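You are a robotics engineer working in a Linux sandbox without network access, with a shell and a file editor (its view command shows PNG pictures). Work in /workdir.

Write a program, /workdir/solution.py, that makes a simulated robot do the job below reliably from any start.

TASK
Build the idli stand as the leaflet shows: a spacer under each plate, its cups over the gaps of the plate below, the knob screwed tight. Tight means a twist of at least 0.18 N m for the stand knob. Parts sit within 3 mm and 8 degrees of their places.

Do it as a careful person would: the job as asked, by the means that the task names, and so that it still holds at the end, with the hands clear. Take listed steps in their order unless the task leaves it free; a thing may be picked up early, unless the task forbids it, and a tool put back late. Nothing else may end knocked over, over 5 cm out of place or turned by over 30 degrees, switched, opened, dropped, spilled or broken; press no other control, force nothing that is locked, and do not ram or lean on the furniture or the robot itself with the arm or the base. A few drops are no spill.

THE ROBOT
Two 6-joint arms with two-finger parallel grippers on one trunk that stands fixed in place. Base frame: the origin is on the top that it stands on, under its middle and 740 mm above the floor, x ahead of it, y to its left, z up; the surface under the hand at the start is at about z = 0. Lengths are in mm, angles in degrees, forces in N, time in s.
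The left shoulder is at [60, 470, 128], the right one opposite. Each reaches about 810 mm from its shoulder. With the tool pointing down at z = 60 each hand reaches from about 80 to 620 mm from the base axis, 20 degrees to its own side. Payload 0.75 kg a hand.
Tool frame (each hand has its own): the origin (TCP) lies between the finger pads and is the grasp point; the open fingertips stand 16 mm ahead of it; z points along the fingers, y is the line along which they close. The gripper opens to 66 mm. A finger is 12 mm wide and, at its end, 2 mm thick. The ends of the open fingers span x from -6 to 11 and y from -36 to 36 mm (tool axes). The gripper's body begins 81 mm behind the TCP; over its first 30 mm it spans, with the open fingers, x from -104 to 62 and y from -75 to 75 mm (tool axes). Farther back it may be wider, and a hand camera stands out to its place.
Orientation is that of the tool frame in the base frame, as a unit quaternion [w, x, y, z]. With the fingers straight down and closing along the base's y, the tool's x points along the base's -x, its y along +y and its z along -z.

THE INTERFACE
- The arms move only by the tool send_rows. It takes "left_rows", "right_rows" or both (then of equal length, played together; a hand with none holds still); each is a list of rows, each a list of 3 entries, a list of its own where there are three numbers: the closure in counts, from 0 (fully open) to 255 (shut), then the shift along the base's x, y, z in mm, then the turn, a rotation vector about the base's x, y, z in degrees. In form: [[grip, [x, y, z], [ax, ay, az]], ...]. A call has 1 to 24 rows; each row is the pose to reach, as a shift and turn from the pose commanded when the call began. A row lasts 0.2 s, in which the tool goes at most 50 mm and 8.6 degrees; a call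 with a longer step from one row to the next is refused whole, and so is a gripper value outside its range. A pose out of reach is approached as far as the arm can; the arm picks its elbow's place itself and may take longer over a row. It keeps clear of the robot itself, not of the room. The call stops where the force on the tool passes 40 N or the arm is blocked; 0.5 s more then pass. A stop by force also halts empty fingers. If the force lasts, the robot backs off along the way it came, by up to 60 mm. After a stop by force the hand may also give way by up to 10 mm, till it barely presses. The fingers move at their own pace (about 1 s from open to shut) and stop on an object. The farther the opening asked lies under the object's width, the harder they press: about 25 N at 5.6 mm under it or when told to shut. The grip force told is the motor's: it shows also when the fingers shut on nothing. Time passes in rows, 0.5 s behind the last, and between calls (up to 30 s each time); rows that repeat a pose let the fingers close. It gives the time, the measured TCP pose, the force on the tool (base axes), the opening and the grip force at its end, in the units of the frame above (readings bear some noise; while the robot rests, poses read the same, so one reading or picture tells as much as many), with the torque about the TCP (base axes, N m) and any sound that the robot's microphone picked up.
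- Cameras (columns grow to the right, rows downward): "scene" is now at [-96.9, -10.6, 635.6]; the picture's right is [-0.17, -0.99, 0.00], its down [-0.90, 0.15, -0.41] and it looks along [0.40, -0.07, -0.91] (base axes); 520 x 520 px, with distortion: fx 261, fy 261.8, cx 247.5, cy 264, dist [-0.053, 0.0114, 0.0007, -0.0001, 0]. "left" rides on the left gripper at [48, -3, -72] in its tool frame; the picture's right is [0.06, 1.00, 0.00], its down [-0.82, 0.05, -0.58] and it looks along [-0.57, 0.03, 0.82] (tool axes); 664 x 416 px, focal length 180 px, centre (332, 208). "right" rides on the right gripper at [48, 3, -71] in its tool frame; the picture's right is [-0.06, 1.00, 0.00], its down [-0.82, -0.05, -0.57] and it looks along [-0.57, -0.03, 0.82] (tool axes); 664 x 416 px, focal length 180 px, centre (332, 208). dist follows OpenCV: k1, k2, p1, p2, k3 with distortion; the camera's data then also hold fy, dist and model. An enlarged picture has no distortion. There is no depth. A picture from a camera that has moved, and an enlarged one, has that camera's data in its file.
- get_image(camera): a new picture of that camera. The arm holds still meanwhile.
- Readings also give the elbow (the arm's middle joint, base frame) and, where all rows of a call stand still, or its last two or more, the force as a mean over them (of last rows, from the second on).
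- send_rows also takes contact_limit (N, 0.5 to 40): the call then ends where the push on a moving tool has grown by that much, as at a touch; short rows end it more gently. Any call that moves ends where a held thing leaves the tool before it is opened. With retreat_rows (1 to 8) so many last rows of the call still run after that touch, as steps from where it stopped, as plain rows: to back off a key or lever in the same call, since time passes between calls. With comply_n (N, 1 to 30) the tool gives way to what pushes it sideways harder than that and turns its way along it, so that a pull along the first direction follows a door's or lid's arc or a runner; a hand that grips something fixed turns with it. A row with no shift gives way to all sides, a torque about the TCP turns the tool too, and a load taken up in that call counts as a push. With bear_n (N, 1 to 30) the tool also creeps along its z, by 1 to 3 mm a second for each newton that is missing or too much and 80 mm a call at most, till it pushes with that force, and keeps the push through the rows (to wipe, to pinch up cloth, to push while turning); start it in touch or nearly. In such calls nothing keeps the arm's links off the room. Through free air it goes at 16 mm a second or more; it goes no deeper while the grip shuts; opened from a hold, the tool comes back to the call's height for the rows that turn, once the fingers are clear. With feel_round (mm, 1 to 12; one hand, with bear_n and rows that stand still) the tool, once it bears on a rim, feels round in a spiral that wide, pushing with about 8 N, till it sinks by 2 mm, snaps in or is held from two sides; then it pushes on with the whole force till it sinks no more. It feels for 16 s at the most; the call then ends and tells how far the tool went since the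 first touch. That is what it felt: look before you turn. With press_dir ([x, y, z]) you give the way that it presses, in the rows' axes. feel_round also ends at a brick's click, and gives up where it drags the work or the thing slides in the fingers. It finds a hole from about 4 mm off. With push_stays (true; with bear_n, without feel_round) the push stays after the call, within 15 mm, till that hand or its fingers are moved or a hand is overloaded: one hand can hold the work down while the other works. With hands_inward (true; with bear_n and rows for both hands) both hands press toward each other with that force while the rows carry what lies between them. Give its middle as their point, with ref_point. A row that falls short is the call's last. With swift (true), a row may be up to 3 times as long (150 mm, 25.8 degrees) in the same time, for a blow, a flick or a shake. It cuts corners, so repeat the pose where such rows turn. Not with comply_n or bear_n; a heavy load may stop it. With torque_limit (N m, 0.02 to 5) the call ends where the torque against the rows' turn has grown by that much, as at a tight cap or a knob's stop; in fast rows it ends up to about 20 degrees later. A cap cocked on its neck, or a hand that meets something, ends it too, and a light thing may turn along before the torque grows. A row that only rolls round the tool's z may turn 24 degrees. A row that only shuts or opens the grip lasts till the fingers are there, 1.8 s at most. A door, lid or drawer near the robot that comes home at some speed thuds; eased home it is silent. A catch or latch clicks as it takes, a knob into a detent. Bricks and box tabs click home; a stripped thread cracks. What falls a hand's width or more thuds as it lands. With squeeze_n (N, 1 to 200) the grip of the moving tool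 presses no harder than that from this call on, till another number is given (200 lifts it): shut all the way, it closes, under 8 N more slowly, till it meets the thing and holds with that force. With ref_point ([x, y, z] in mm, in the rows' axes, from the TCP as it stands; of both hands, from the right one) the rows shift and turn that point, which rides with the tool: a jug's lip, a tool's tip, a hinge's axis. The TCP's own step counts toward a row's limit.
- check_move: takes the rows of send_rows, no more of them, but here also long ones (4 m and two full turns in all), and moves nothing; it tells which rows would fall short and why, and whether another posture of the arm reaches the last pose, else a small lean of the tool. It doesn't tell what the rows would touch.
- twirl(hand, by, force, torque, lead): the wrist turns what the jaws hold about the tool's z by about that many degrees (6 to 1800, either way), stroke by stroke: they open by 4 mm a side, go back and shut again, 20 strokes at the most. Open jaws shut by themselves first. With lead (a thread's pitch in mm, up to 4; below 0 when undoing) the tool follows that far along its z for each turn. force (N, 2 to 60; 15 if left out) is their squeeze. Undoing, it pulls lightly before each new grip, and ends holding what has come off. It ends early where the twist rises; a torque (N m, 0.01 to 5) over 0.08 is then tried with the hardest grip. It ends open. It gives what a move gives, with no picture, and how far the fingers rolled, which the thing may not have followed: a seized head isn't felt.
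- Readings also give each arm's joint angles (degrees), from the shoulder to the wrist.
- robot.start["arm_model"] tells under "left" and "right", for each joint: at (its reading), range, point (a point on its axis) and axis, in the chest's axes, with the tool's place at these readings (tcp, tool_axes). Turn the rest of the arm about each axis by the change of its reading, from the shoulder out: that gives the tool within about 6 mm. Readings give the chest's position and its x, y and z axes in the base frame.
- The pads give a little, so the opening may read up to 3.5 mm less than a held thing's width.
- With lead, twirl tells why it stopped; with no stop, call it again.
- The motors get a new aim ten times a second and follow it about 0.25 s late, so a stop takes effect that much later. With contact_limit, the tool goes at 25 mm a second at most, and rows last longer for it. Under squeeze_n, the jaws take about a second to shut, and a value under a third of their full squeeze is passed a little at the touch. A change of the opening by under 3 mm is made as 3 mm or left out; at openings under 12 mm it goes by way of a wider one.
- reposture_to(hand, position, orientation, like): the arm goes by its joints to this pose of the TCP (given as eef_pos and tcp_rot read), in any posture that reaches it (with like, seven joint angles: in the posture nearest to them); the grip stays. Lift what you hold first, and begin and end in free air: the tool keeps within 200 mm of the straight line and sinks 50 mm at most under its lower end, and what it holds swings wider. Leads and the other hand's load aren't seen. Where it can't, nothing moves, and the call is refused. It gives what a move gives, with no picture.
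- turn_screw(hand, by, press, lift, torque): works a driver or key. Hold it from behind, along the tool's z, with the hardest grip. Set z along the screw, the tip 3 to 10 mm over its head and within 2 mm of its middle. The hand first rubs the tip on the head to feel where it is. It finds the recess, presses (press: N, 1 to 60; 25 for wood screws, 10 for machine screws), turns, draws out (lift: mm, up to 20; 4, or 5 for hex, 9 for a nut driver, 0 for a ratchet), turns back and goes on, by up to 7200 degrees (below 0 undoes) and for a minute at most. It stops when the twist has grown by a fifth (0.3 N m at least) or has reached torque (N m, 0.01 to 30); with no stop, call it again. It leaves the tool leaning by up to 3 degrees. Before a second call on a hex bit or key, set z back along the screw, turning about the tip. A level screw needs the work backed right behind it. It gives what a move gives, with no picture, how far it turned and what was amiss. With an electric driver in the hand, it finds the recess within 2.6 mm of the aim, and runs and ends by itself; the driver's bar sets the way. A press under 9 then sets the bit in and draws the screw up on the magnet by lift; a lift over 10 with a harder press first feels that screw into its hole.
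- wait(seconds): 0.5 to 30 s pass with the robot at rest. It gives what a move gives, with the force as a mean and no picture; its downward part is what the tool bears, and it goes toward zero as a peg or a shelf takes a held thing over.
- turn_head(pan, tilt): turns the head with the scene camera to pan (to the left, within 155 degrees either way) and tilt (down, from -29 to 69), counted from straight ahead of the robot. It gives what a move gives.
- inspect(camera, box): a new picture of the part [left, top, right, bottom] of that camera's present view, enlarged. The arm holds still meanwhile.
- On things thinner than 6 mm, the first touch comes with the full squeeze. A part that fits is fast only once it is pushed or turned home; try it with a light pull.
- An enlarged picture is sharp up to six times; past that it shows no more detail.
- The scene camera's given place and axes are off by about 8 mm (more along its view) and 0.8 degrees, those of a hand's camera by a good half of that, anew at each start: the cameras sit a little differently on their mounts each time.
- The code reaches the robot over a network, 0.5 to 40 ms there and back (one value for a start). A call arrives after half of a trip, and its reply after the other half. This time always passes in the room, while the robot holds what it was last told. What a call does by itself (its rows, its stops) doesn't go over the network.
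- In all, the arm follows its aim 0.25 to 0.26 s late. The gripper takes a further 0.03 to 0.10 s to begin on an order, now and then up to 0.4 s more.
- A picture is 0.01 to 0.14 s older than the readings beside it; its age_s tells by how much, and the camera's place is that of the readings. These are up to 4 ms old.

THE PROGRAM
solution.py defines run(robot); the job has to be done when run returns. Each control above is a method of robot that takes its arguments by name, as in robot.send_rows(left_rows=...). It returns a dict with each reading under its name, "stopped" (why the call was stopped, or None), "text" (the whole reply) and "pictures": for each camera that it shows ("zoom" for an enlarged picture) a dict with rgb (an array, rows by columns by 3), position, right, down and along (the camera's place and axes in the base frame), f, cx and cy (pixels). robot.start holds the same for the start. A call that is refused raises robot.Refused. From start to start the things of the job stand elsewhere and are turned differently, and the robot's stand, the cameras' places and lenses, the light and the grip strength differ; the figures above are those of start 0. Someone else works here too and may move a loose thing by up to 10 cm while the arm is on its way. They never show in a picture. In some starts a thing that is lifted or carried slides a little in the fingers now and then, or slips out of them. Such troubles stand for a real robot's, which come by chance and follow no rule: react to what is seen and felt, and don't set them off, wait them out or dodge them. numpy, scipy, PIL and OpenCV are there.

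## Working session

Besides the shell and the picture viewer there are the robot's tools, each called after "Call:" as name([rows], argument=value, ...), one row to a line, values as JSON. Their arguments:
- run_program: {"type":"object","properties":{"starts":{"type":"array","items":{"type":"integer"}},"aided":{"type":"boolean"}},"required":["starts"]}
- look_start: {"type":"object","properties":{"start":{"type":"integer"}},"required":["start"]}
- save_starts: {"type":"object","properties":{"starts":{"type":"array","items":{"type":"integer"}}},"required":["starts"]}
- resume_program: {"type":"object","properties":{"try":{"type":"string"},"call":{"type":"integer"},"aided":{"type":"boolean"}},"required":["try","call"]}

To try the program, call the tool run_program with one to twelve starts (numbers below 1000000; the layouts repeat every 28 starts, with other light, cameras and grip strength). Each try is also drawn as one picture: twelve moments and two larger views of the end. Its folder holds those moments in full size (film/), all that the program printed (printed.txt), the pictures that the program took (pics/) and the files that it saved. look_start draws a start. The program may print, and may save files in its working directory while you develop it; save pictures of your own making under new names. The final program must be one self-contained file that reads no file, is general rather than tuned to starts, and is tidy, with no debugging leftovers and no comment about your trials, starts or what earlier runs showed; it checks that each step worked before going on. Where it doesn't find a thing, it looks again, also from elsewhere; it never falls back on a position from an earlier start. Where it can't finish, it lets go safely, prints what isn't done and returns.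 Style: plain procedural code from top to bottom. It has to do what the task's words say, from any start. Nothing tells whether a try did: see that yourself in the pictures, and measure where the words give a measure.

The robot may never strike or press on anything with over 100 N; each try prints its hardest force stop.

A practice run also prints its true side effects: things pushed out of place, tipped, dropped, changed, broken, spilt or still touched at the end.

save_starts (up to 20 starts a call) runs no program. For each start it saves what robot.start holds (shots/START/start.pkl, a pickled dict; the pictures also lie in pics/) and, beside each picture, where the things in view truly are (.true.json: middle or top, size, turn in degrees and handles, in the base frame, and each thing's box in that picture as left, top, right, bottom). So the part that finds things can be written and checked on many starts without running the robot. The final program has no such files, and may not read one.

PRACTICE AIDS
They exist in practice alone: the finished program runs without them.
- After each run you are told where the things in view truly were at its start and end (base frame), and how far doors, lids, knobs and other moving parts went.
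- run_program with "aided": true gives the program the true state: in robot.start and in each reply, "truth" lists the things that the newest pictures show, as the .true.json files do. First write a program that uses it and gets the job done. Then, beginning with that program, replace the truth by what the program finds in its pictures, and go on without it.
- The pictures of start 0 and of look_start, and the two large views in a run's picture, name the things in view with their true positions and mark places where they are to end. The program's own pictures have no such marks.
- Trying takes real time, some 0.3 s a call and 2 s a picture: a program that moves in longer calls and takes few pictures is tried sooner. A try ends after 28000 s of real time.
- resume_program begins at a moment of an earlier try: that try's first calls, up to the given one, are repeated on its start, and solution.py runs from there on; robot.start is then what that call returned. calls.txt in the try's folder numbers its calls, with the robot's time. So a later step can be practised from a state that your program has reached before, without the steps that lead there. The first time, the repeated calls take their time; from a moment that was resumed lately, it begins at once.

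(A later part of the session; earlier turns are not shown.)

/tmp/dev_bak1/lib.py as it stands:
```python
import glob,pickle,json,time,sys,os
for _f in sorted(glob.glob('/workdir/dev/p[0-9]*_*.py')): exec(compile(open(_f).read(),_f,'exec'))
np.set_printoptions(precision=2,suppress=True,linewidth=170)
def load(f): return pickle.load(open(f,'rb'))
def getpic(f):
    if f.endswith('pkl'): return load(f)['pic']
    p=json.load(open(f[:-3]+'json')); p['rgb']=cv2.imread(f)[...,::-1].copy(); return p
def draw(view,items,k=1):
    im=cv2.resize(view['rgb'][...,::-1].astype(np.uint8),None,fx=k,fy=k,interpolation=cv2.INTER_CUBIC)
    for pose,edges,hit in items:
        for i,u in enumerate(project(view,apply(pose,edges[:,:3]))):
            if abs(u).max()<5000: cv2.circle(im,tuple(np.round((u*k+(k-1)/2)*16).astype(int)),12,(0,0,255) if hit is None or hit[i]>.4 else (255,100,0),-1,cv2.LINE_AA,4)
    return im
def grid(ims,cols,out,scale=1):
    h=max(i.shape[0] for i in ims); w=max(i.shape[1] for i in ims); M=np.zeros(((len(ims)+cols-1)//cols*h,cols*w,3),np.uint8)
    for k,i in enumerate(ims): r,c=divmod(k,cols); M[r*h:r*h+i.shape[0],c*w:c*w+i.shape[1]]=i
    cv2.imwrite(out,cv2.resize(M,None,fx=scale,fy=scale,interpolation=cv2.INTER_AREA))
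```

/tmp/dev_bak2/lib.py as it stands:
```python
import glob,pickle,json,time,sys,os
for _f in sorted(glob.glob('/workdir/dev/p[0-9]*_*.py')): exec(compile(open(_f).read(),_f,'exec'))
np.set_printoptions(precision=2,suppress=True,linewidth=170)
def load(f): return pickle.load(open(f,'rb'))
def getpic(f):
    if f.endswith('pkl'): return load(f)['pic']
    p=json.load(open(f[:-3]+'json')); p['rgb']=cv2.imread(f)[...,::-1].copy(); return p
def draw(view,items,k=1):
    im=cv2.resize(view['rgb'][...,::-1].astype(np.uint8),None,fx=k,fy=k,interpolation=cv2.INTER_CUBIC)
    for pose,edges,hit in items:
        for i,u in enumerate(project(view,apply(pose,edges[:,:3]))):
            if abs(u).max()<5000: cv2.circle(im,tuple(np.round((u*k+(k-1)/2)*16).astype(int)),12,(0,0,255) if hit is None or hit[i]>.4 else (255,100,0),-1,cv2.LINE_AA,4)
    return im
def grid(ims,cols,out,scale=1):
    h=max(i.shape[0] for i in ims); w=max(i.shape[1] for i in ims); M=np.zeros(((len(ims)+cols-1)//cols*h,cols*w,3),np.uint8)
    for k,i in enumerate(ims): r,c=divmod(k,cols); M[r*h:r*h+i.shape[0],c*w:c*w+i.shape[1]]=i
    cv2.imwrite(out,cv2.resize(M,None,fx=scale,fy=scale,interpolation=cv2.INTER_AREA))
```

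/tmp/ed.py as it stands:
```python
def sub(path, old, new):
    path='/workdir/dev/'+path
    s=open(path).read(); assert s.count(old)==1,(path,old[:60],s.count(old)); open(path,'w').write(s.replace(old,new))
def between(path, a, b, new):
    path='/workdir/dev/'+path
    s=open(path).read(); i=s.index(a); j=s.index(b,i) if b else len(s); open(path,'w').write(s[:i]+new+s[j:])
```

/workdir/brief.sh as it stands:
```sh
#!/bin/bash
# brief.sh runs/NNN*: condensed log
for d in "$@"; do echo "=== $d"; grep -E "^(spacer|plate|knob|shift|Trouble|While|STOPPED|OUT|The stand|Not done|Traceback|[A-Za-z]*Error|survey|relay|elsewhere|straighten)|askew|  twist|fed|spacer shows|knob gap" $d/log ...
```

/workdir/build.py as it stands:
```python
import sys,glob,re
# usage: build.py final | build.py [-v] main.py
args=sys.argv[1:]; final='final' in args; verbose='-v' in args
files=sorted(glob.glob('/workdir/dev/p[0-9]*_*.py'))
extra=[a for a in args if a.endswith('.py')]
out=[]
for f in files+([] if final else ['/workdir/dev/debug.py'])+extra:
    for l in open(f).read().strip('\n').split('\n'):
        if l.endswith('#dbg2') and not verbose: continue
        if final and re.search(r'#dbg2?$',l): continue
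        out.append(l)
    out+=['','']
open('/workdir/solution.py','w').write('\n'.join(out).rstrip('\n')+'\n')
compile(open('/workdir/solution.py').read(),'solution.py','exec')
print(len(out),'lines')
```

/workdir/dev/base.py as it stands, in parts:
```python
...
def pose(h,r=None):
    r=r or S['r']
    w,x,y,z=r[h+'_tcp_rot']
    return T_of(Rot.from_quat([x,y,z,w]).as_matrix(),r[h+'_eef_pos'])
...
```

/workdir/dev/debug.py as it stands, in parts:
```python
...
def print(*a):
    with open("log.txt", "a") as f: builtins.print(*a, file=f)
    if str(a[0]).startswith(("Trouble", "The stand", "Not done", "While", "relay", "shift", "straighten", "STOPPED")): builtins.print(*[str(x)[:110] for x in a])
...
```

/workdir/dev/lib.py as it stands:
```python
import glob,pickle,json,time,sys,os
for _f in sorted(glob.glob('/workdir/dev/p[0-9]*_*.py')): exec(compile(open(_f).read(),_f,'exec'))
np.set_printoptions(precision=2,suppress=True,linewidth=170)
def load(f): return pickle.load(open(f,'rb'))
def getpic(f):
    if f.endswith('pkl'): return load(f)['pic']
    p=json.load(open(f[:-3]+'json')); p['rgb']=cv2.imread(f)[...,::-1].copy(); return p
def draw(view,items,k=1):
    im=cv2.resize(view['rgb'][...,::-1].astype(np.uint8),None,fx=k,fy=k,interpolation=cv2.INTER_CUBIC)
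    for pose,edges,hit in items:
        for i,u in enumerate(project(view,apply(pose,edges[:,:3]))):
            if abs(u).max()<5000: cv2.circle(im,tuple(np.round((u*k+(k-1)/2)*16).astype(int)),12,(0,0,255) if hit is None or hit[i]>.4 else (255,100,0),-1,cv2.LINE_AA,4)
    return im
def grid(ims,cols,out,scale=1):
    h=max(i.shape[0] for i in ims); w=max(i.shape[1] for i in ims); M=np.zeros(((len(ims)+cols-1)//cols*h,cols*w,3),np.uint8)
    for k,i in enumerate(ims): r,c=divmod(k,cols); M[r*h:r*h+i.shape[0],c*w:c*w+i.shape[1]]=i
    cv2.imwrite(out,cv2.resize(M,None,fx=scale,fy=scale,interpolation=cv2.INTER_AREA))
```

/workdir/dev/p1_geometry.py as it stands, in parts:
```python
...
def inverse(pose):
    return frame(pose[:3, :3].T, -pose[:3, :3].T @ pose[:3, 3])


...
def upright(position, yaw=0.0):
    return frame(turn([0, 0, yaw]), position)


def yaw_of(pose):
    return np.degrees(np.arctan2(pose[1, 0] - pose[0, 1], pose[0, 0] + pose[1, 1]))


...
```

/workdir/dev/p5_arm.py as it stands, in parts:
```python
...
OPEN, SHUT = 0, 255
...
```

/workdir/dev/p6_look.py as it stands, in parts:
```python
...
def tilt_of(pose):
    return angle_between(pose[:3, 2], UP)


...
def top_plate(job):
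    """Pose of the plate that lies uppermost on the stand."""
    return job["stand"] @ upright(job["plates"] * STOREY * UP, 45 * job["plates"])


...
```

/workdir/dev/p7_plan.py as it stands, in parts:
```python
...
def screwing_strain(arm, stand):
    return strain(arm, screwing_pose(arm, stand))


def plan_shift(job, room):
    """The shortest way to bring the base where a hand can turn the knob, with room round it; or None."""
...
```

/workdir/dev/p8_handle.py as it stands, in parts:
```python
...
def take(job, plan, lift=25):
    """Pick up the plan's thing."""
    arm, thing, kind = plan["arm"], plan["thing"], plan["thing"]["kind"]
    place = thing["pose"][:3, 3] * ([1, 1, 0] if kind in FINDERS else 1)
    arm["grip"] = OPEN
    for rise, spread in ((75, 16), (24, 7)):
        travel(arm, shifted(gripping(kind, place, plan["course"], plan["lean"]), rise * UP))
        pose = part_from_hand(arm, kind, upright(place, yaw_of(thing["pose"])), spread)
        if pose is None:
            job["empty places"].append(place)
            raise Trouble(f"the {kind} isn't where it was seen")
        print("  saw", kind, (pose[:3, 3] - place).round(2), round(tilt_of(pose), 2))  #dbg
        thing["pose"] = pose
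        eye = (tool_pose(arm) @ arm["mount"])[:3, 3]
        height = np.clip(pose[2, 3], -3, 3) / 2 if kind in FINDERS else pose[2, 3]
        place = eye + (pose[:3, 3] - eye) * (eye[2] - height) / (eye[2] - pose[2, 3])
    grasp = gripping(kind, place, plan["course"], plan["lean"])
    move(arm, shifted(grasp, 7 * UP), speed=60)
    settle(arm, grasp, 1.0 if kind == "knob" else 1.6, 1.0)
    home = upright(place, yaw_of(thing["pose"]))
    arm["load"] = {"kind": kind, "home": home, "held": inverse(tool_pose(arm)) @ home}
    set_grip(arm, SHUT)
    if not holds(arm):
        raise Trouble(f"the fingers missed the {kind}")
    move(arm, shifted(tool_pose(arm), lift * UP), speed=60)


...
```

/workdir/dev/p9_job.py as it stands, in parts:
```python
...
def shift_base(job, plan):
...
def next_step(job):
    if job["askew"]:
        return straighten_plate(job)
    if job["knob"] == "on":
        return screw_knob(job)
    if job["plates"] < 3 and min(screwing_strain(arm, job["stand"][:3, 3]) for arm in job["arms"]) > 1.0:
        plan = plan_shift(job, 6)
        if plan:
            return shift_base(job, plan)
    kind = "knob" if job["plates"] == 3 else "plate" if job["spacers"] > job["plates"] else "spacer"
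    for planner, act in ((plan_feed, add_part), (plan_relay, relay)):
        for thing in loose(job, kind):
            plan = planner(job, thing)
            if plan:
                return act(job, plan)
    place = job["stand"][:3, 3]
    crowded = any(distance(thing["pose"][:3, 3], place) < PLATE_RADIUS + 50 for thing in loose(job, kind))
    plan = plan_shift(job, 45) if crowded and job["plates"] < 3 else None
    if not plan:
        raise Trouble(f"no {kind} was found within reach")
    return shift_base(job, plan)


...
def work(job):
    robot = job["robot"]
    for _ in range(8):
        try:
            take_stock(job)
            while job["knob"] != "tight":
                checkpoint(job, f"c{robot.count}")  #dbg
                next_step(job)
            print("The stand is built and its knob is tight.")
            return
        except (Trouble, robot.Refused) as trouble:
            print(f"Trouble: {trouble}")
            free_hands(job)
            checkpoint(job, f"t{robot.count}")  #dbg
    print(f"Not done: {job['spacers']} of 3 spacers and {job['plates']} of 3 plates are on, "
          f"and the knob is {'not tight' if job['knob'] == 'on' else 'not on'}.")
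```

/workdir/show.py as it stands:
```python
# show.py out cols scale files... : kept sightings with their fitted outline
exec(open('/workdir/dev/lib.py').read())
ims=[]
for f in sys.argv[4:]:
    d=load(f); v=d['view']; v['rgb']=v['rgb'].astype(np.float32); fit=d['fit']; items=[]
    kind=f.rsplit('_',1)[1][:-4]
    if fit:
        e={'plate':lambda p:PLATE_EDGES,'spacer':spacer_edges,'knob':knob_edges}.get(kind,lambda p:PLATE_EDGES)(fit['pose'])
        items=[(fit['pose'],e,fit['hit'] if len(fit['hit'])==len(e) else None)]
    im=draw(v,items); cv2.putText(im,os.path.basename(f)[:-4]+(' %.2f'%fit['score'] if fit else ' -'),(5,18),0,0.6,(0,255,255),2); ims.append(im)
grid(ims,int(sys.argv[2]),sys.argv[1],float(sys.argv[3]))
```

Call:
run_program(starts=[30,31,34,38,39,40,41,56,57,58,59,60])

```text
start 30: the program ran to its end; ended at 438 s after 316 calls; force stops 0; side effects: none; picture: runs/023_start30/film.png
truly, at the start (base frame, mm): idli stand base middle [311.0, -41.0, 79.0], turned -94.0 degrees; spacer middle [337.0, 91.0, 8.0], turned 118.0 degrees; idli plate middle [289.0, 244.0, 13.0], turned 22.0 degrees; spacer middle [451.0, 44.0, 8.0], turned -27.0 degrees; idli plate middle [168.0, -260.0, 13.0], turned -103.0 degrees; spacer middle [463.0, -130.0, 8.0], turned -44.0 degrees; idli plate middle [443.0, -359.0, 13.0], turned 119.0 degrees; stand knob middle [435.0, 90.0, 17.0], turned 90.0 degrees; leaflet middle [648.0, 114.0, 133.0], turned -93.0 degrees
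truly, at the end (base frame, mm): idli stand base middle [311.0, -46.0, 79.0], turned -94.0 degrees; spacer middle [311.0, -46.0, 52.0], turned 138.0 degrees; idli plate middle [311.0, -46.0, 99.0], turned -5.0 degrees; spacer middle [312.0, -46.0, 86.0], turned -12.0 degrees; idli plate middle [312.0, -46.0, 65.0], turned -140.0 degrees; idli plate middle [311.0, -46.0, 133.0], turned 129.0 degrees; stand knob middle [311.0, -46.0, 162.0], turned 82.0 degrees
The stand is built and its knob is tight.

start 31: the program ran to its end; ended at 503 s after 379 calls; force stops 0; side effects: none; picture: runs/023_start31/film.png
truly, at the start (base frame, mm): idli stand base middle [179.0, -11.0, 79.0], turned -92.0 degrees; spacer middle [342.0, 232.0, 8.0], turned -155.0 degrees; idli plate middle [114.0, 234.0, 13.0], turned 65.0 degrees; spacer middle [369.0, 109.0, 8.0], turned 134.0 degrees; idli plate middle [142.0, -232.0, 13.0], turned 119.0 degrees; spacer middle [211.0, 376.0, 8.0], turned -103.0 degrees; idli plate middle [401.0, -218.0, 13.0], turned -164.0 degrees; stand knob middle [310.0, 27.0, 17.0], turned 164.0 degrees; leaflet middle [506.0, 237.0, 133.0], turned -90.0 degrees
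truly, at the end (base frame, mm): idli stand base middle [190.0, -20.0, 79.0], turned -93.0 degrees; spacer middle [190.0, -20.0, 86.0], turned 141.0 degrees; idli plate middle [189.0, -20.0, 99.0], turned 86.0 degrees; spacer middle [190.0, -20.0, 52.0], turned 54.0 degrees; idli plate middle [189.0, -20.0, 65.0], turned 132.0 degrees; spacer middle [189.0, -20.0, 120.0], turned -57.0 degrees; idli plate middle [190.0, -20.0, 133.0], turned -139.0 degrees; stand knob middle [190.0, -20.0, 162.0], turned -174.0 degrees; leaflet middle [506.0, 237.0, 133.0], turned -90.0 degrees
shift right -8 36 [ 15. -13.   0.] 0.9
The stand is built and its knob is tight.

start 34: the program ran to its end; ended at 442 s after 321 calls; force stops 0; side effects: none; picture: runs/023_start34/film.png
truly, at the start (base frame, mm): idli stand base middle [220.0, -33.0, 79.0], turned -89.0 degrees; spacer middle [296.0, 155.0, 8.0], turned 173.0 degrees; idli plate middle [138.0, 263.0, 13.0], turned 110.0 degrees; spacer middle [339.0, 233.0, 8.0], turned -142.0 degrees; idli plate middle [137.0, -256.0, 13.0], turned -125.0 degrees; spacer middle [448.0, -98.0, 8.0], turned -142.0 degrees; idli plate middle [395.0, -272.0, 13.0], turned 96.0 degrees; stand knob middle [362.0, 128.0, 17.0], turned -12.0 degrees; leaflet middle [564.0, 208.0, 133.0], turned -90.0 degrees
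truly, at the end (base frame, mm): idli stand base middle [222.0, -37.0, 79.0], turned -89.0 degrees; spacer middle [222.0, -37.0, 52.0], turned 150.0 degrees; idli plate middle [222.0, -37.0, 133.0], turned 45.0 degrees; spacer middle [222.0, -37.0, 120.0], turned 165.0 degrees; idli plate middle [222.0, -36.0, 65.0], turned -134.0 degrees; idli plate middle [223.0, -37.0, 99.0], turned 90.0 degrees; stand knob middle [222.0, -37.0, 162.0], turned -89.0 degrees; leaflet middle [564.0, 208.0, 133.0], turned -90.0 degrees
The stand is built and its knob is tight.

start 38: the program ran to its end; ended at 447 s after 325 calls; force stops 0; side effects: none; picture: runs/023_start38/film.png
truly, at the start (base frame, mm): idli stand base middle [188.0, -42.0, 79.0], turned -88.0 degrees; spacer middle [283.0, 122.0, 8.0], turned -93.0 degrees; idli plate middle [156.0, 269.0, 13.0], turned 33.0 degrees; spacer middle [409.0, 129.0, 8.0], turned -77.0 degrees; idli plate middle [238.0, -280.0, 13.0], turned -105.0 degrees; spacer middle [359.0, 162.0, 8.0], turned 1.0 degrees; idli plate middle [512.0, -206.0, 13.0], turned 153.0 degrees; stand knob middle [224.0, 100.0, 17.0], turned 57.0 degrees; leaflet middle [550.0, 175.0, 133.0], turned -89.0 degrees
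truly, at the end (base frame, mm): idli stand base middle [187.0, -45.0, 79.0], turned -88.0 degrees; spacer middle [187.0, -45.0, 52.0], turned 146.0 degrees; idli plate middle [188.0, -45.0, 99.0], turned 2.0 degrees; spacer middle [187.0, -45.0, 120.0], turned -158.0 degrees; idli plate middle [188.0, -44.0, 65.0], turned -133.0 degrees; spacer middle [187.0, -44.0, 86.0], turned -67.0 degrees; idli plate middle [187.0, -45.0, 133.0], turned -134.0 degrees; stand knob middle [187.0, -45.0, 162.0], turned -4.0 degrees; leaflet middle [550.0, 175.0, 133.0], turned -89.0 degrees
The stand is built and its knob is tight.

start 39: the program ran to its end; ended at 450 s after 349 calls; force stops 0; side effects: none; picture: runs/023_start39/film.png
truly, at the start (base frame, mm): idli stand base middle [260.0, 55.0, 79.0], turned -104.0 degrees; spacer middle [409.0, 359.0, 8.0], turned 12.0 degrees; idli plate middle [264.0, 361.0, 13.0], turned 159.0 degrees; spacer middle [456.0, 134.0, 8.0], turned -46.0 degrees; idli plate middle [143.0, -193.0, 13.0], turned -158.0 degrees; spacer middle [435.0, 287.0, 8.0], turned -115.0 degrees; idli plate middle [403.0, -184.0, 13.0], turned 105.0 degrees; stand knob middle [416.0, -13.0, 17.0], turned 59.0 degrees; leaflet middle [601.0, 197.0, 133.0], turned -87.0 degrees
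truly, at the end (base frame, mm): idli stand base middle [260.0, 56.0, 79.0], turned -104.0 degrees; spacer middle [260.0, 57.0, 120.0], turned -26.0 degrees; idli plate middle [260.0, 55.0, 133.0], turned 121.0 degrees; spacer middle [261.0, 56.0, 52.0], turned -58.0 degrees; idli plate middle [260.0, 56.0, 65.0], turned -149.0 degrees; idli plate middle [261.0, 57.0, 99.0], turned 166.0 degrees; stand knob middle [260.0, 56.0, 162.0], turned 17.0 degrees; leaflet middle [601.0, 197.0, 133.0], turned -87.0 degrees
Trouble: the spacer isn't where it was seen
The stand is built and its knob is tight.

start 40: the program ran to its end; ended at 443 s after 324 calls; force stops 0; side effects: none; picture: runs/023_start40/film.png
truly, at the start (base frame, mm): idli stand base middle [206.0, 31.0, 79.0], turned -86.0 degrees; spacer middle [358.0, 101.0, 8.0], turned -10.0 degrees; idli plate middle [61.0, 258.0, 13.0], turned 80.0 degrees; spacer middle [377.0, 179.0, 8.0], turned 42.0 degrees; idli plate middle [110.0, -276.0, 13.0], turned -101.0 degrees; spacer middle [318.0, 263.0, 8.0], turned 117.0 degrees; idli plate middle [429.0, -153.0, 13.0], turned -115.0 degrees; stand knob middle [234.0, 238.0, 17.0], turned -37.0 degrees; leaflet middle [513.0, 237.0, 133.0], turned -91.0 degrees
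truly, at the end (base frame, mm): idli stand base middle [209.0, 32.0, 79.0], turned -86.0 degrees; spacer middle [209.0, 32.0, 52.0], turned -53.0 degrees; idli plate middle [210.0, 32.0, 65.0], turned 49.0 degrees; spacer middle [210.0, 32.0, 86.0], turned -26.0 degrees; idli plate middle [210.0, 33.0, 133.0], turned -131.0 degrees; spacer middle [210.0, 32.0, 120.0], turned 77.0 degrees; idli plate middle [210.0, 32.0, 99.0], turned -86.0 degrees; stand knob middle [209.0, 32.0, 162.0], turned -74.0 degrees; leaflet middle [513.0, 237.0, 133.0], turned -91.0 degrees
The stand is built and its knob is tight.

start 41: the program ran to its end; ended at 329 s after 262 calls; force stops 0; side effects: none; picture: runs/023_start41/film.png
truly, at the start (base frame, mm): idli stand base middle [355.0, 26.0, 79.0], turned -86.0 degrees; spacer middle [475.0, 16.0, 8.0], turned -122.0 degrees; idli plate middle [286.0, 353.0, 13.0], turned 14.0 degrees; spacer middle [241.0, 180.0, 8.0], turned -59.0 degrees; idli plate middle [286.0, -252.0, 13.0], turned -108.0 degrees; spacer middle [494.0, 284.0, 8.0], turned 15.0 degrees; idli plate middle [567.0, -205.0, 13.0], turned 120.0 degrees; stand knob middle [502.0, 229.0, 17.0], turned -2.0 degrees; leaflet middle [649.0, 273.0, 133.0], turned -92.0 degrees
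truly, at the end (base frame, mm): idli stand base middle [356.0, 28.0, 79.0], turned -86.0 degrees; spacer middle [475.0, 16.0, 8.0], turned -122.0 degrees; idli plate middle [286.0, 353.0, 13.0], turned 14.0 degrees; spacer middle [356.0, 28.0, 52.0], turned -59.0 degrees; idli plate middle [356.0, 28.0, 65.0], turned -131.0 degrees; spacer middle [356.0, 28.0, 86.0], turned 19.0 degrees; idli plate middle [356.0, 28.0, 99.0], turned -176.0 degrees; stand knob middle [502.0, 229.0, 17.0], turned -2.0 degrees; leaflet middle [649.0, 273.0, 133.0], turned -92.0 degrees
shift left 8 -56 [-28.  10.   0.] 0.2
Trouble: the base isn't where it was seen
shift left 8 -56 [-28.  10.   0.] 0.2
Trouble: the base isn't where it was seen
shift left 8 -56 [-28.  10.   0.] 0.2
Trouble: the base isn't where it was seen
shift left 8 -56 [-28.  10.   0.] 0.2
Trouble: the base isn't where it was seen
shift left 8 -56 [-28.  10.   0.] 0.2
Trouble: the base isn't where it was seen
shift left 8 -56 [-28.  10.   0.] 0.2
Trouble: the base isn't where it was seen
shift left 8 -56 [-28.  10.   0.] 0.2
Trouble: the base isn't where it was seen
shift left 8 -56 [-28.  10.   0.] 0.2
Trouble: the base isn't where it was seen
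Not done: 2 of 3 spacers and 2 of 3 plates are on, and the knob is not on.

start 56: the program ran to its end; ended at 456 s after 339 calls; force stops 0; side effects: none; picture: runs/023_start56/film.png
truly, at the start (base frame, mm): idli stand base middle [202.0, -70.0, 79.0], turned -103.0 degrees; spacer middle [364.0, 172.0, 8.0], turned -82.0 degrees; idli plate middle [115.0, 168.0, 13.0], turned 97.0 degrees; spacer middle [300.0, 254.0, 8.0], turned 66.0 degrees; idli plate middle [232.0, -314.0, 13.0], turned -140.0 degrees; spacer middle [254.0, 93.0, 8.0], turned -25.0 degrees; idli plate middle [511.0, -255.0, 13.0], turned -75.0 degrees; stand knob middle [356.0, 13.0, 17.0], turned -24.0 degrees; leaflet middle [564.0, 126.0, 133.0], turned -90.0 degrees
truly, at the end (base frame, mm): idli stand base middle [203.0, -72.0, 79.0], turned -102.0 degrees; spacer middle [204.0, -72.0, 86.0], turned -122.0 degrees; idli plate middle [203.0, -72.0, 99.0], turned 77.0 degrees; spacer middle [203.0, -72.0, 120.0], turned 28.0 degrees; idli plate middle [203.0, -73.0, 65.0], turned -148.0 degrees; spacer middle [203.0, -72.0, 52.0], turned -64.0 degrees; idli plate middle [204.0, -72.0, 133.0], turned -58.0 degrees; stand knob middle [203.0, -72.0, 162.0], turned -34.0 degrees; leaflet middle [564.0, 126.0, 133.0], turned -90.0 degrees
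The stand is built and its knob is tight.

start 57: the program ran to its end; ended at 492 s after 364 calls; force stops 0; side effects: none; picture: runs/023_start57/film.png
truly, at the start (base frame, mm): idli stand base middle [221.0, 47.0, 79.0], turned -79.0 degrees; spacer middle [286.0, 324.0, 8.0], turned 26.0 degrees; idli plate middle [125.0, 282.0, 13.0], turned -87.0 degrees; spacer middle [297.0, 264.0, 8.0], turned -17.0 degrees; idli plate middle [142.0, -241.0, 13.0], turned 121.0 degrees; spacer middle [248.0, -93.0, 8.0], turned 36.0 degrees; idli plate middle [422.0, -300.0, 13.0], turned 27.0 degrees; stand knob middle [392.0, 104.0, 17.0], turned 46.0 degrees; leaflet middle [569.0, 287.0, 133.0], turned -89.0 degrees
truly, at the end (base frame, mm): idli stand base middle [165.0, 94.0, 79.0], turned -74.0 degrees; spacer middle [165.0, 94.0, 120.0], turned 24.0 degrees; idli plate middle [164.0, 94.0, 65.0], turned -120.0 degrees; spacer middle [164.0, 94.0, 86.0], turned -20.0 degrees; idli plate middle [164.0, 94.0, 99.0], turned 105.0 degrees; spacer middle [165.0, 94.0, 52.0], turned 33.0 degrees; idli plate middle [164.0, 94.0, 133.0], turned 150.0 degrees; stand knob middle [165.0, 94.0, 162.0], turned -28.0 degrees; leaflet middle [569.0, 287.0, 133.0], turned -89.0 degrees
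Trouble: the stand isn't where it was seen
STOPPED stopped in row 5 (right hand): the held thing left the tool; the comma [ 144. -245.   59.] plate
Trouble: the right arm was stopped: stopped in row 5 (right hand): the held thing left the tool; the commanded
The stand is built and its knob is tight.

start 58: the program ran to its end; ended at 456 s after 337 calls; force stops 0; side effects: none; picture: runs/023_start58/film.png
truly, at the start (base frame, mm): idli stand base middle [311.0, -41.0, 79.0], turned -94.0 degrees; spacer middle [337.0, 91.0, 8.0], turned 118.0 degrees; idli plate middle [289.0, 244.0, 13.0], turned 22.0 degrees; spacer middle [451.0, 44.0, 8.0], turned -27.0 degrees; idli plate middle [168.0, -260.0, 13.0], turned -103.0 degrees; spacer middle [463.0, -130.0, 8.0], turned -44.0 degrees; idli plate middle [443.0, -359.0, 13.0], turned 119.0 degrees; stand knob middle [435.0, 90.0, 17.0], turned 90.0 degrees; leaflet middle [648.0, 114.0, 133.0], turned -93.0 degrees
truly, at the end (base frame, mm): idli stand base middle [311.0, -46.0, 79.0], turned -93.0 degrees; spacer middle [311.0, -46.0, 52.0], turned 140.0 degrees; idli plate middle [312.0, -46.0, 99.0], turned -3.0 degrees; spacer middle [312.0, -47.0, 86.0], turned -10.0 degrees; idli plate middle [311.0, -47.0, 65.0], turned -138.0 degrees; spacer middle [311.0, -46.0, 120.0], turned -36.0 degrees; idli plate middle [312.0, -47.0, 133.0], turned 132.0 degrees; stand knob middle [311.0, -46.0, 162.0], turned 84.0 degrees
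Trouble: the spacer isn't where it was seen
The stand is built and its knob is tight.

start 59: the program ran to its end; ended at 459 s after 333 calls; force stops 0; side effects: none; picture: runs/023_start59/film.png
truly, at the start (base frame, mm): idli stand base middle [179.0, -11.0, 79.0], turned -92.0 degrees; spacer middle [342.0, 232.0, 8.0], turned -155.0 degrees; idli plate middle [114.0, 234.0, 13.0], turned 65.0 degrees; spacer middle [369.0, 109.0, 8.0], turned 134.0 degrees; idli plate middle [142.0, -232.0, 13.0], turned 119.0 degrees; spacer middle [210.0, 376.0, 8.0], turned -102.0 degrees; idli plate middle [401.0, -218.0, 13.0], turned -164.0 degrees; stand knob middle [310.0, 27.0, 17.0], turned 164.0 degrees; leaflet middle [506.0, 237.0, 133.0], turned -90.0 degrees
truly, at the end (base frame, mm): idli stand base middle [195.0, -26.0, 79.0], turned -91.0 degrees; spacer middle [194.0, -26.0, 86.0], turned 146.0 degrees; idli plate middle [195.0, -26.0, 99.0], turned 88.0 degrees; spacer middle [194.0, -26.0, 52.0], turned 65.0 degrees; idli plate middle [195.0, -26.0, 65.0], turned 134.0 degrees; spacer middle [195.0, -25.0, 120.0], turned -52.0 degrees; idli plate middle [195.0, -26.0, 133.0], turned -137.0 degrees; stand knob middle [195.0, -26.0, 162.0], turned -180.0 degrees; leaflet middle [506.0, 237.0, 133.0], turned -90.0 degrees
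shift right -8 34 [ 15. -13.   0.] 0.9
The stand is built and its knob is tight.

start 60: the program ran to its end; ended at 510 s after 373 calls; force stops 0; side effects: none; picture: runs/023_start60/film.png
truly, at the start (base frame, mm): idli stand base middle [166.0, -59.0, 79.0], turned -90.0 degrees; spacer middle [252.0, 312.0, 8.0], turned -165.0 degrees; idli plate middle [88.0, 263.0, 13.0], turned -30.0 degrees; spacer middle [330.0, 113.0, 8.0], turned -6.0 degrees; idli plate middle [54.0, -272.0, 13.0], turned -176.0 degrees; spacer middle [360.0, -40.0, 8.0], turned -121.0 degrees; idli plate middle [442.0, -317.0, 13.0], turned 170.0 degrees; stand knob middle [288.0, 53.0, 17.0], turned -167.0 degrees; leaflet middle [514.0, 159.0, 133.0], turned -90.0 degrees
truly, at the end (base frame, mm): idli stand base middle [192.0, -67.0, 79.0], turned -89.0 degrees; idli plate middle [192.0, -66.0, 133.0], turned -134.0 degrees; spacer middle [192.0, -66.0, 86.0], turned -38.0 degrees; idli plate middle [192.0, -66.0, 65.0], turned -134.0 degrees; spacer middle [192.0, -67.0, 52.0], turned -65.0 degrees; idli plate middle [192.0, -66.0, 99.0], turned -179.0 degrees; stand knob middle [192.0, -67.0, 162.0], turned 149.0 degrees; leaflet middle [514.0, 159.0, 133.0], turned -90.0 degrees
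shift right -15 36 [ 28. -10.   0.] 1.2
Trouble: the spacer doesn't show between the fingers
relay plate left -15 -33 -52 [270. 200.  12.] 1.1
The stand is built and its knob is tight.
```

```bash
cd /workdir; for d in runs/023_*; do echo -n "${d#runs/0} "; grep -E "^  twist" $d/log.txt | tr -d '\n'; echo -n " | "; grep -E "^  step" $d/log.txt | awk '{printf "%d/%d ", ($3-$5)*100+0.5, $4+0.5} END {print ""}' | cut -c1-120; done; grep -B8 -A3 "doesn't show between" runs/023_start60/log.txt | cut -c1-150; ./brief.sh runs/023_start60 | grep -v "fed\|shows\|askew" | cut -c1-150; grep -h " fed" runs/023*/log.txt | tr -d '[' | awk '{printf "%s:%.1f ", $2,$5}'
```

```text
23_start30   twist 0.292 7 | 22/14 19/14 21/15 23/17 27/16 30/16 32/15 
23_start31   twist 0.25 14  twist 0.213 10  twist 0.283 6 | 15/16 17/17 11/18 15/16 17/14 18/13 21/16 24/16 23/15 28/15 19/14 19/14 17/13 17/14 4/19 11/21 15/20 26/21 18/17 20/19 1
23_start34   twist 0.285 9 | 6/13 6/14 9/13 14/15 17/14 22/13 19/15 32/14 33/15 
23_start38   twist 0.29 6 | 18/16 16/15 22/15 25/16 31/17 31/16 
23_start39   twist 0.308 7 | 15/16 19/17 20/18 22/18 24/17 33/17 37/17 
23_start40   twist 0.273 5 | 14/17 18/17 25/16 26/17 31/18 
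23_start41  | 
23_start56   twist 0.27 6  twist 0.293 3 | 15/16 19/17 23/17 28/17 29/16 24/18 24/18 28/17 36/18 
23_start57   twist 0.282 6 | 16/16 15/15 16/16 25/16 27/17 31/16 
23_start58   twist 0.305 6 | 17/15 18/15 22/17 30/15 29/16 34/13 
23_start59   twist 0.287 7 | 18/11 17/12 14/14 23/15 22/14 29/10 35/14 
23_start60   twist 0.303 7 | 13/17 13/14 15/15 18/14 29/14 30/15 32/15 
CHECKPOINT c114 call 114
spacer left 15 -82 -105 1.3 t 30.3 call 114
     k043_spacer (0.61, None)
  saw spacer [0.3  0.23 1.55] 0.27
     k044_spacer (0.66, None)
  saw spacer [-0.27  0.78  0.67] 0.18
     k045_spacer None
     k046_spacer None
Trouble: the spacer doesn't show between the fingers
CHECKPOINT t129 call 129
     k047_plate (0.75, 12)
  stand [195.6 -52.9  64.5] 45.6 0.07 12 0.75
=== runs/023_start60
survey [('p', [58.0, -258.0]), ('p', [83.0, 278.0]), ('p', [446.0, -297.0]), ('s', [328.0, 132.0]), ('s', [360.0, -21.0]), ('s', [247.0, 330.0]), ('k'
shift right -15 36 [ 28. -10.   0.] 1.2
spacer right 8 56 92 0.5 t 73.1 call 67
plate right -22 11 51 2.5 t 105.4 call 91
spacer left 15 -82 -105 1.3 t 30.3 call 114
Trouble: the spacer doesn't show between the fingers
survey [('p', [83.0, 278.0]), ('p', [446.0, -297.0]), ('s', [331.0, 130.0]), ('s', [247.0, 330.0]), ('k', [288.0, 71.0])] [[418.0, 391.0], [422.0, -31
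spacer left 15 -81 -105 1.3 t 162.5 call 140
plate right -8 34 44 0.3 t 134.7 call 162
spacer left 15 -37 -95 1.1 t 194.3 call 188
relay plate left -15 -33 -52 [270. 200.  12.] 1.1
plate left 15 -22 -108 1.3 t 278.4 call 224
  knob gap -2.0 0.13
knob left 30 -70 -95 3.4 t 308.9 call 249
  knob gap 6.5 0.49
  knob gap 6.5 0.49
  twist 0.303 7
  knob gap -2.0 0.53
The stand is built and its knob is tight.
9:12.9 9:8.2 9:9.3 9:9.2 9:7.4 9:8.1 9:6.5 9:11.1 9:10.8 9:10.4 9:9.6 9:9.9 9:11.0 9:4.6 15:9.7 9:10.2 9:11.1 9:1.7 15:14.8 9:11.1 9:10.5 9:1.4 9:9.9 9:8.2 9:8.3 9:6.9 9:6.7 9:0.7 9:8.8 9:10.5 9:7.5 9:7.0 9:8.3 9:10.0 9:9.6 9:9.2 9:8.6 9:7.1 9:6.3 9:10.6 9:11.3 9:9.2 9:10.7 9:5.3 15:14.0 9:9.8 9:3.7 15:7.7 9:12.8 9:9.9 9:10.2 9:1.7 15:15.7 9:11.3 9:8.3 9:8.7 9:11.5 9:12.2 9:8.2 9:3.8 15:6.0 9:7.9 9:8.4 9:9.0 9:11.5 9:9.0 9:10.1 9:8.2 9:12.8 9:9.8 9:9.6 9:9.9 9:11.1 9:10.2 9:6.4 9:10.8 9:9.8 9:10.5 9:10.2 9:8.4 9:7.9 9:7.4 9:8.3 9:8.7 9:8.9 9:6.8 9:9.4 9:4.8 15:13.7 9:6.8 
```

```bash
cd /workdir; python3 show.py /tmp/a.png 3 0.8 runs/023_start60/k044_spacer.pkl runs/023_start60/k045_spacer.pkl runs/023_start60/k046_spacer.pkl;  grep -h -B1 "held spacer" runs/02[123]*/log.txt | grep k0 | tr -d '(,' | awk '{print $2}' | sort -n | tr '\n' ' '; grep -E "^  (step|twist|axis|press)" runs/023_start31/log.txt | tail -42 | cut -c1-60 | paste - - -
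```

```text
0.44 0.48 0.52 0.53 0.54 0.54 0.54 0.55 0.55 0.55 0.55 0.55 0.55 0.56 0.56 0.56 0.56 0.56 0.57 0.57 0.57 0.57 0.57 0.57 0.57 0.57 0.58 0.58 0.58 0.58 0.58 0.58 0.58 0.58 0.59 0.59 0.59 0.59 0.59 0.59 0.59 0.59 0.59 0.59 0.59 0.59 0.59 0.59 0.59 0.59 0.59 0.6 0.6 0.6 0.6 0.6 0.6 0.6 0.6 0.6 0.6 0.6 0.6 0.61 0.61 0.61 0.61 0.61 0.61 0.61 0.61 0.61 0.61 0.61 0.61 0.61 0.61 0.61 0.62 0.62 0.62 0.62 0.62 0.62 0.62 0.62 0.62 0.62 0.63 0.63 0.63 0.63 0.63 0.63 0.63 0.63 0.63 0.63 0.63 0.64 0.64 0.64 0.64 0.64 0.64 0.64 0.64 0.65 0.65 0.65 0.65 0.65 0.65 0.65 0.66 0.66 0.66 0.66 0.66 0.66 0.66 0.66 0.66 0.66 0.66 0.67 0.67 0.67 0.67 0.67 0.67 0.67 0.67 0.67 0.67 0.67 0.68 0.68 0.68 0.68 0.68 0.68 0.68 0.68 0.68 0.68 0.68 0.68 0.68 0.69 0.69 0.69 0.69 0.69 0.69 0.69 0.69 0.7 0.7 0.7 0.7 0.7 0.7 0.7 0.7 0.71 0.71 0.71 0.71 0.71 0.71 0.72 0.73 0.73 0.73 0.73 0.73 0.74 0.74 0.75   press 17.4 30.2 404.7	  axis [-0.2  0.6  0.1] 0.0 8 tcp [  0.6   0.1 149.7]	  press 12.2 30.4 427.8
  axis [-0.4 -0.1 -0.2] 0.1 7 tcp [  2.5  -2.5 150.7]	  press 16.1 30.2 448.4	  step -27.0 0.22 15.7 0.07
  step -24.0 0.24 16.9 0.07	  step -21.0 0.18 17.8 0.07	  step -18.0 0.22 16.4 0.07
  step -15.0 0.24 13.6 0.07	  step -12.0 0.25 13.3 0.07	  step -9.0 0.28 15.6 0.07
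  step -6.0 0.31 15.8 0.07	  step -3.0 0.3 14.8 0.07	  step -1.0 0.35 15.4 0.07
  step 2.0 0.26 14.3 0.07	  step 5.0 0.26 13.8 0.07	  step 9.0 0.24 13.1 0.07
  step 12.0 0.24 14.0 0.07	  twist 0.25 14	  axis [-0.3 -0.1 -0.1] -0.5 7 tcp [  0.7  -1.8 144.5]
  press 20.7 30.4 471.9	  step -27.0 0.11 19.2 0.07	  step -24.0 0.18 20.8 0.07
  step -21.0 0.22 20.4 0.07	  step -18.0 0.33 20.5 0.07	  step -15.0 0.25 17.4 0.07
  step -12.0 0.27 18.5 0.07	  step -9.0 0.24 18.6 0.07	  step -6.0 0.21 16.6 0.07
  step -4.0 0.26 17.7 0.07	  step -1.0 0.3 16.0 0.07	  twist 0.213 10
  axis [-0.5 -0.3 -0. ] -0.5 7 tcp [  0.7  -1.8 141.9]	  press 11.8 30.0 488.0	  step -27.0 0.3 11.4 0.07
  step -24.0 0.23 11.5 0.07	  step -21.0 0.29 9.8 0.07	  step -18.0 0.3 8.6 0.07
  step -15.0 0.36 10.2 0.07	  step -12.0 0.4 9.9 0.07	  twist 0.283 6
```

View /tmp/a.png

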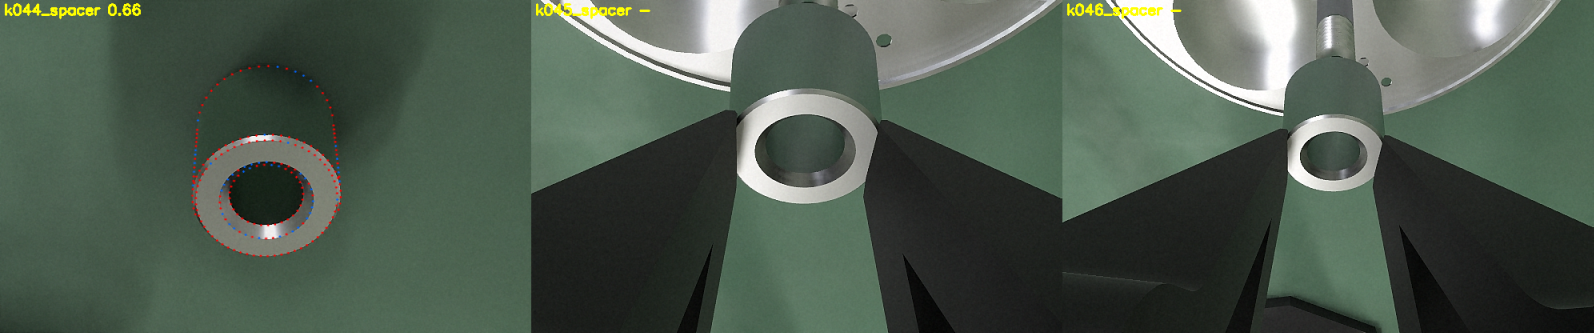

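```bash
cd /workdir; python3 - <<'EOF'
exec(open('/tmp/ed.py').read())
sub('p8_handle.py','''    arm["grip"] = OPEN
    for rise, spread in ((75, 16), (24, 7)):''','''    stack = inverse(job["stand"]) @ top_plate(job) if kind == "base" else np.eye(4)
    arm["grip"] = OPEN
    for rise, spread in ((75, 16), (24, 7)):''')
sub('p8_handle.py','upright(place, yaw_of(thing["pose"])), spread)','upright(place, yaw_of(thing["pose"])) @ stack, spread)')
sub('p8_handle.py','''        print("  saw", kind, (pose[:3, 3] - place).round(2), round(tilt_of(pose), 2))  #dbg
        thing["pose"] = pose
''','''        thing["pose"] = pose = pose @ inverse(stack)
        print("  saw", kind, (pose[:3, 3] - place).round(2), round(tilt_of(pose), 2))  #dbg
''')
sub('p9_job.py','''    if job["plates"] < 3 and min(screwing_strain(arm, job["stand"][:3, 3]) for arm in job["arms"]) > 1.0:
''','''    awkward = min(screwing_strain(arm, job["stand"][:3, 3]) for arm in job["arms"])
    if job["plates"] < 3 and awkward > (3 if job["plates"] else 1):
''')
sub('p9_job.py','for _ in range(8):','for _ in range(12):')
EOF
cat > dev/x7.py <<'EOF'
_next_step = next_step
def next_step(job):
    if job["plates"] == 2 and job["spacers"] == 3 and not job.get("did"):
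        job["did"] = 1
        plan = plan_shift(job, 20)
        if plan:
            return shift_base(job, plan)
    return _next_step(job)
EOF
python3 build.py dev/x7.py
```

```text
1673 lines
```

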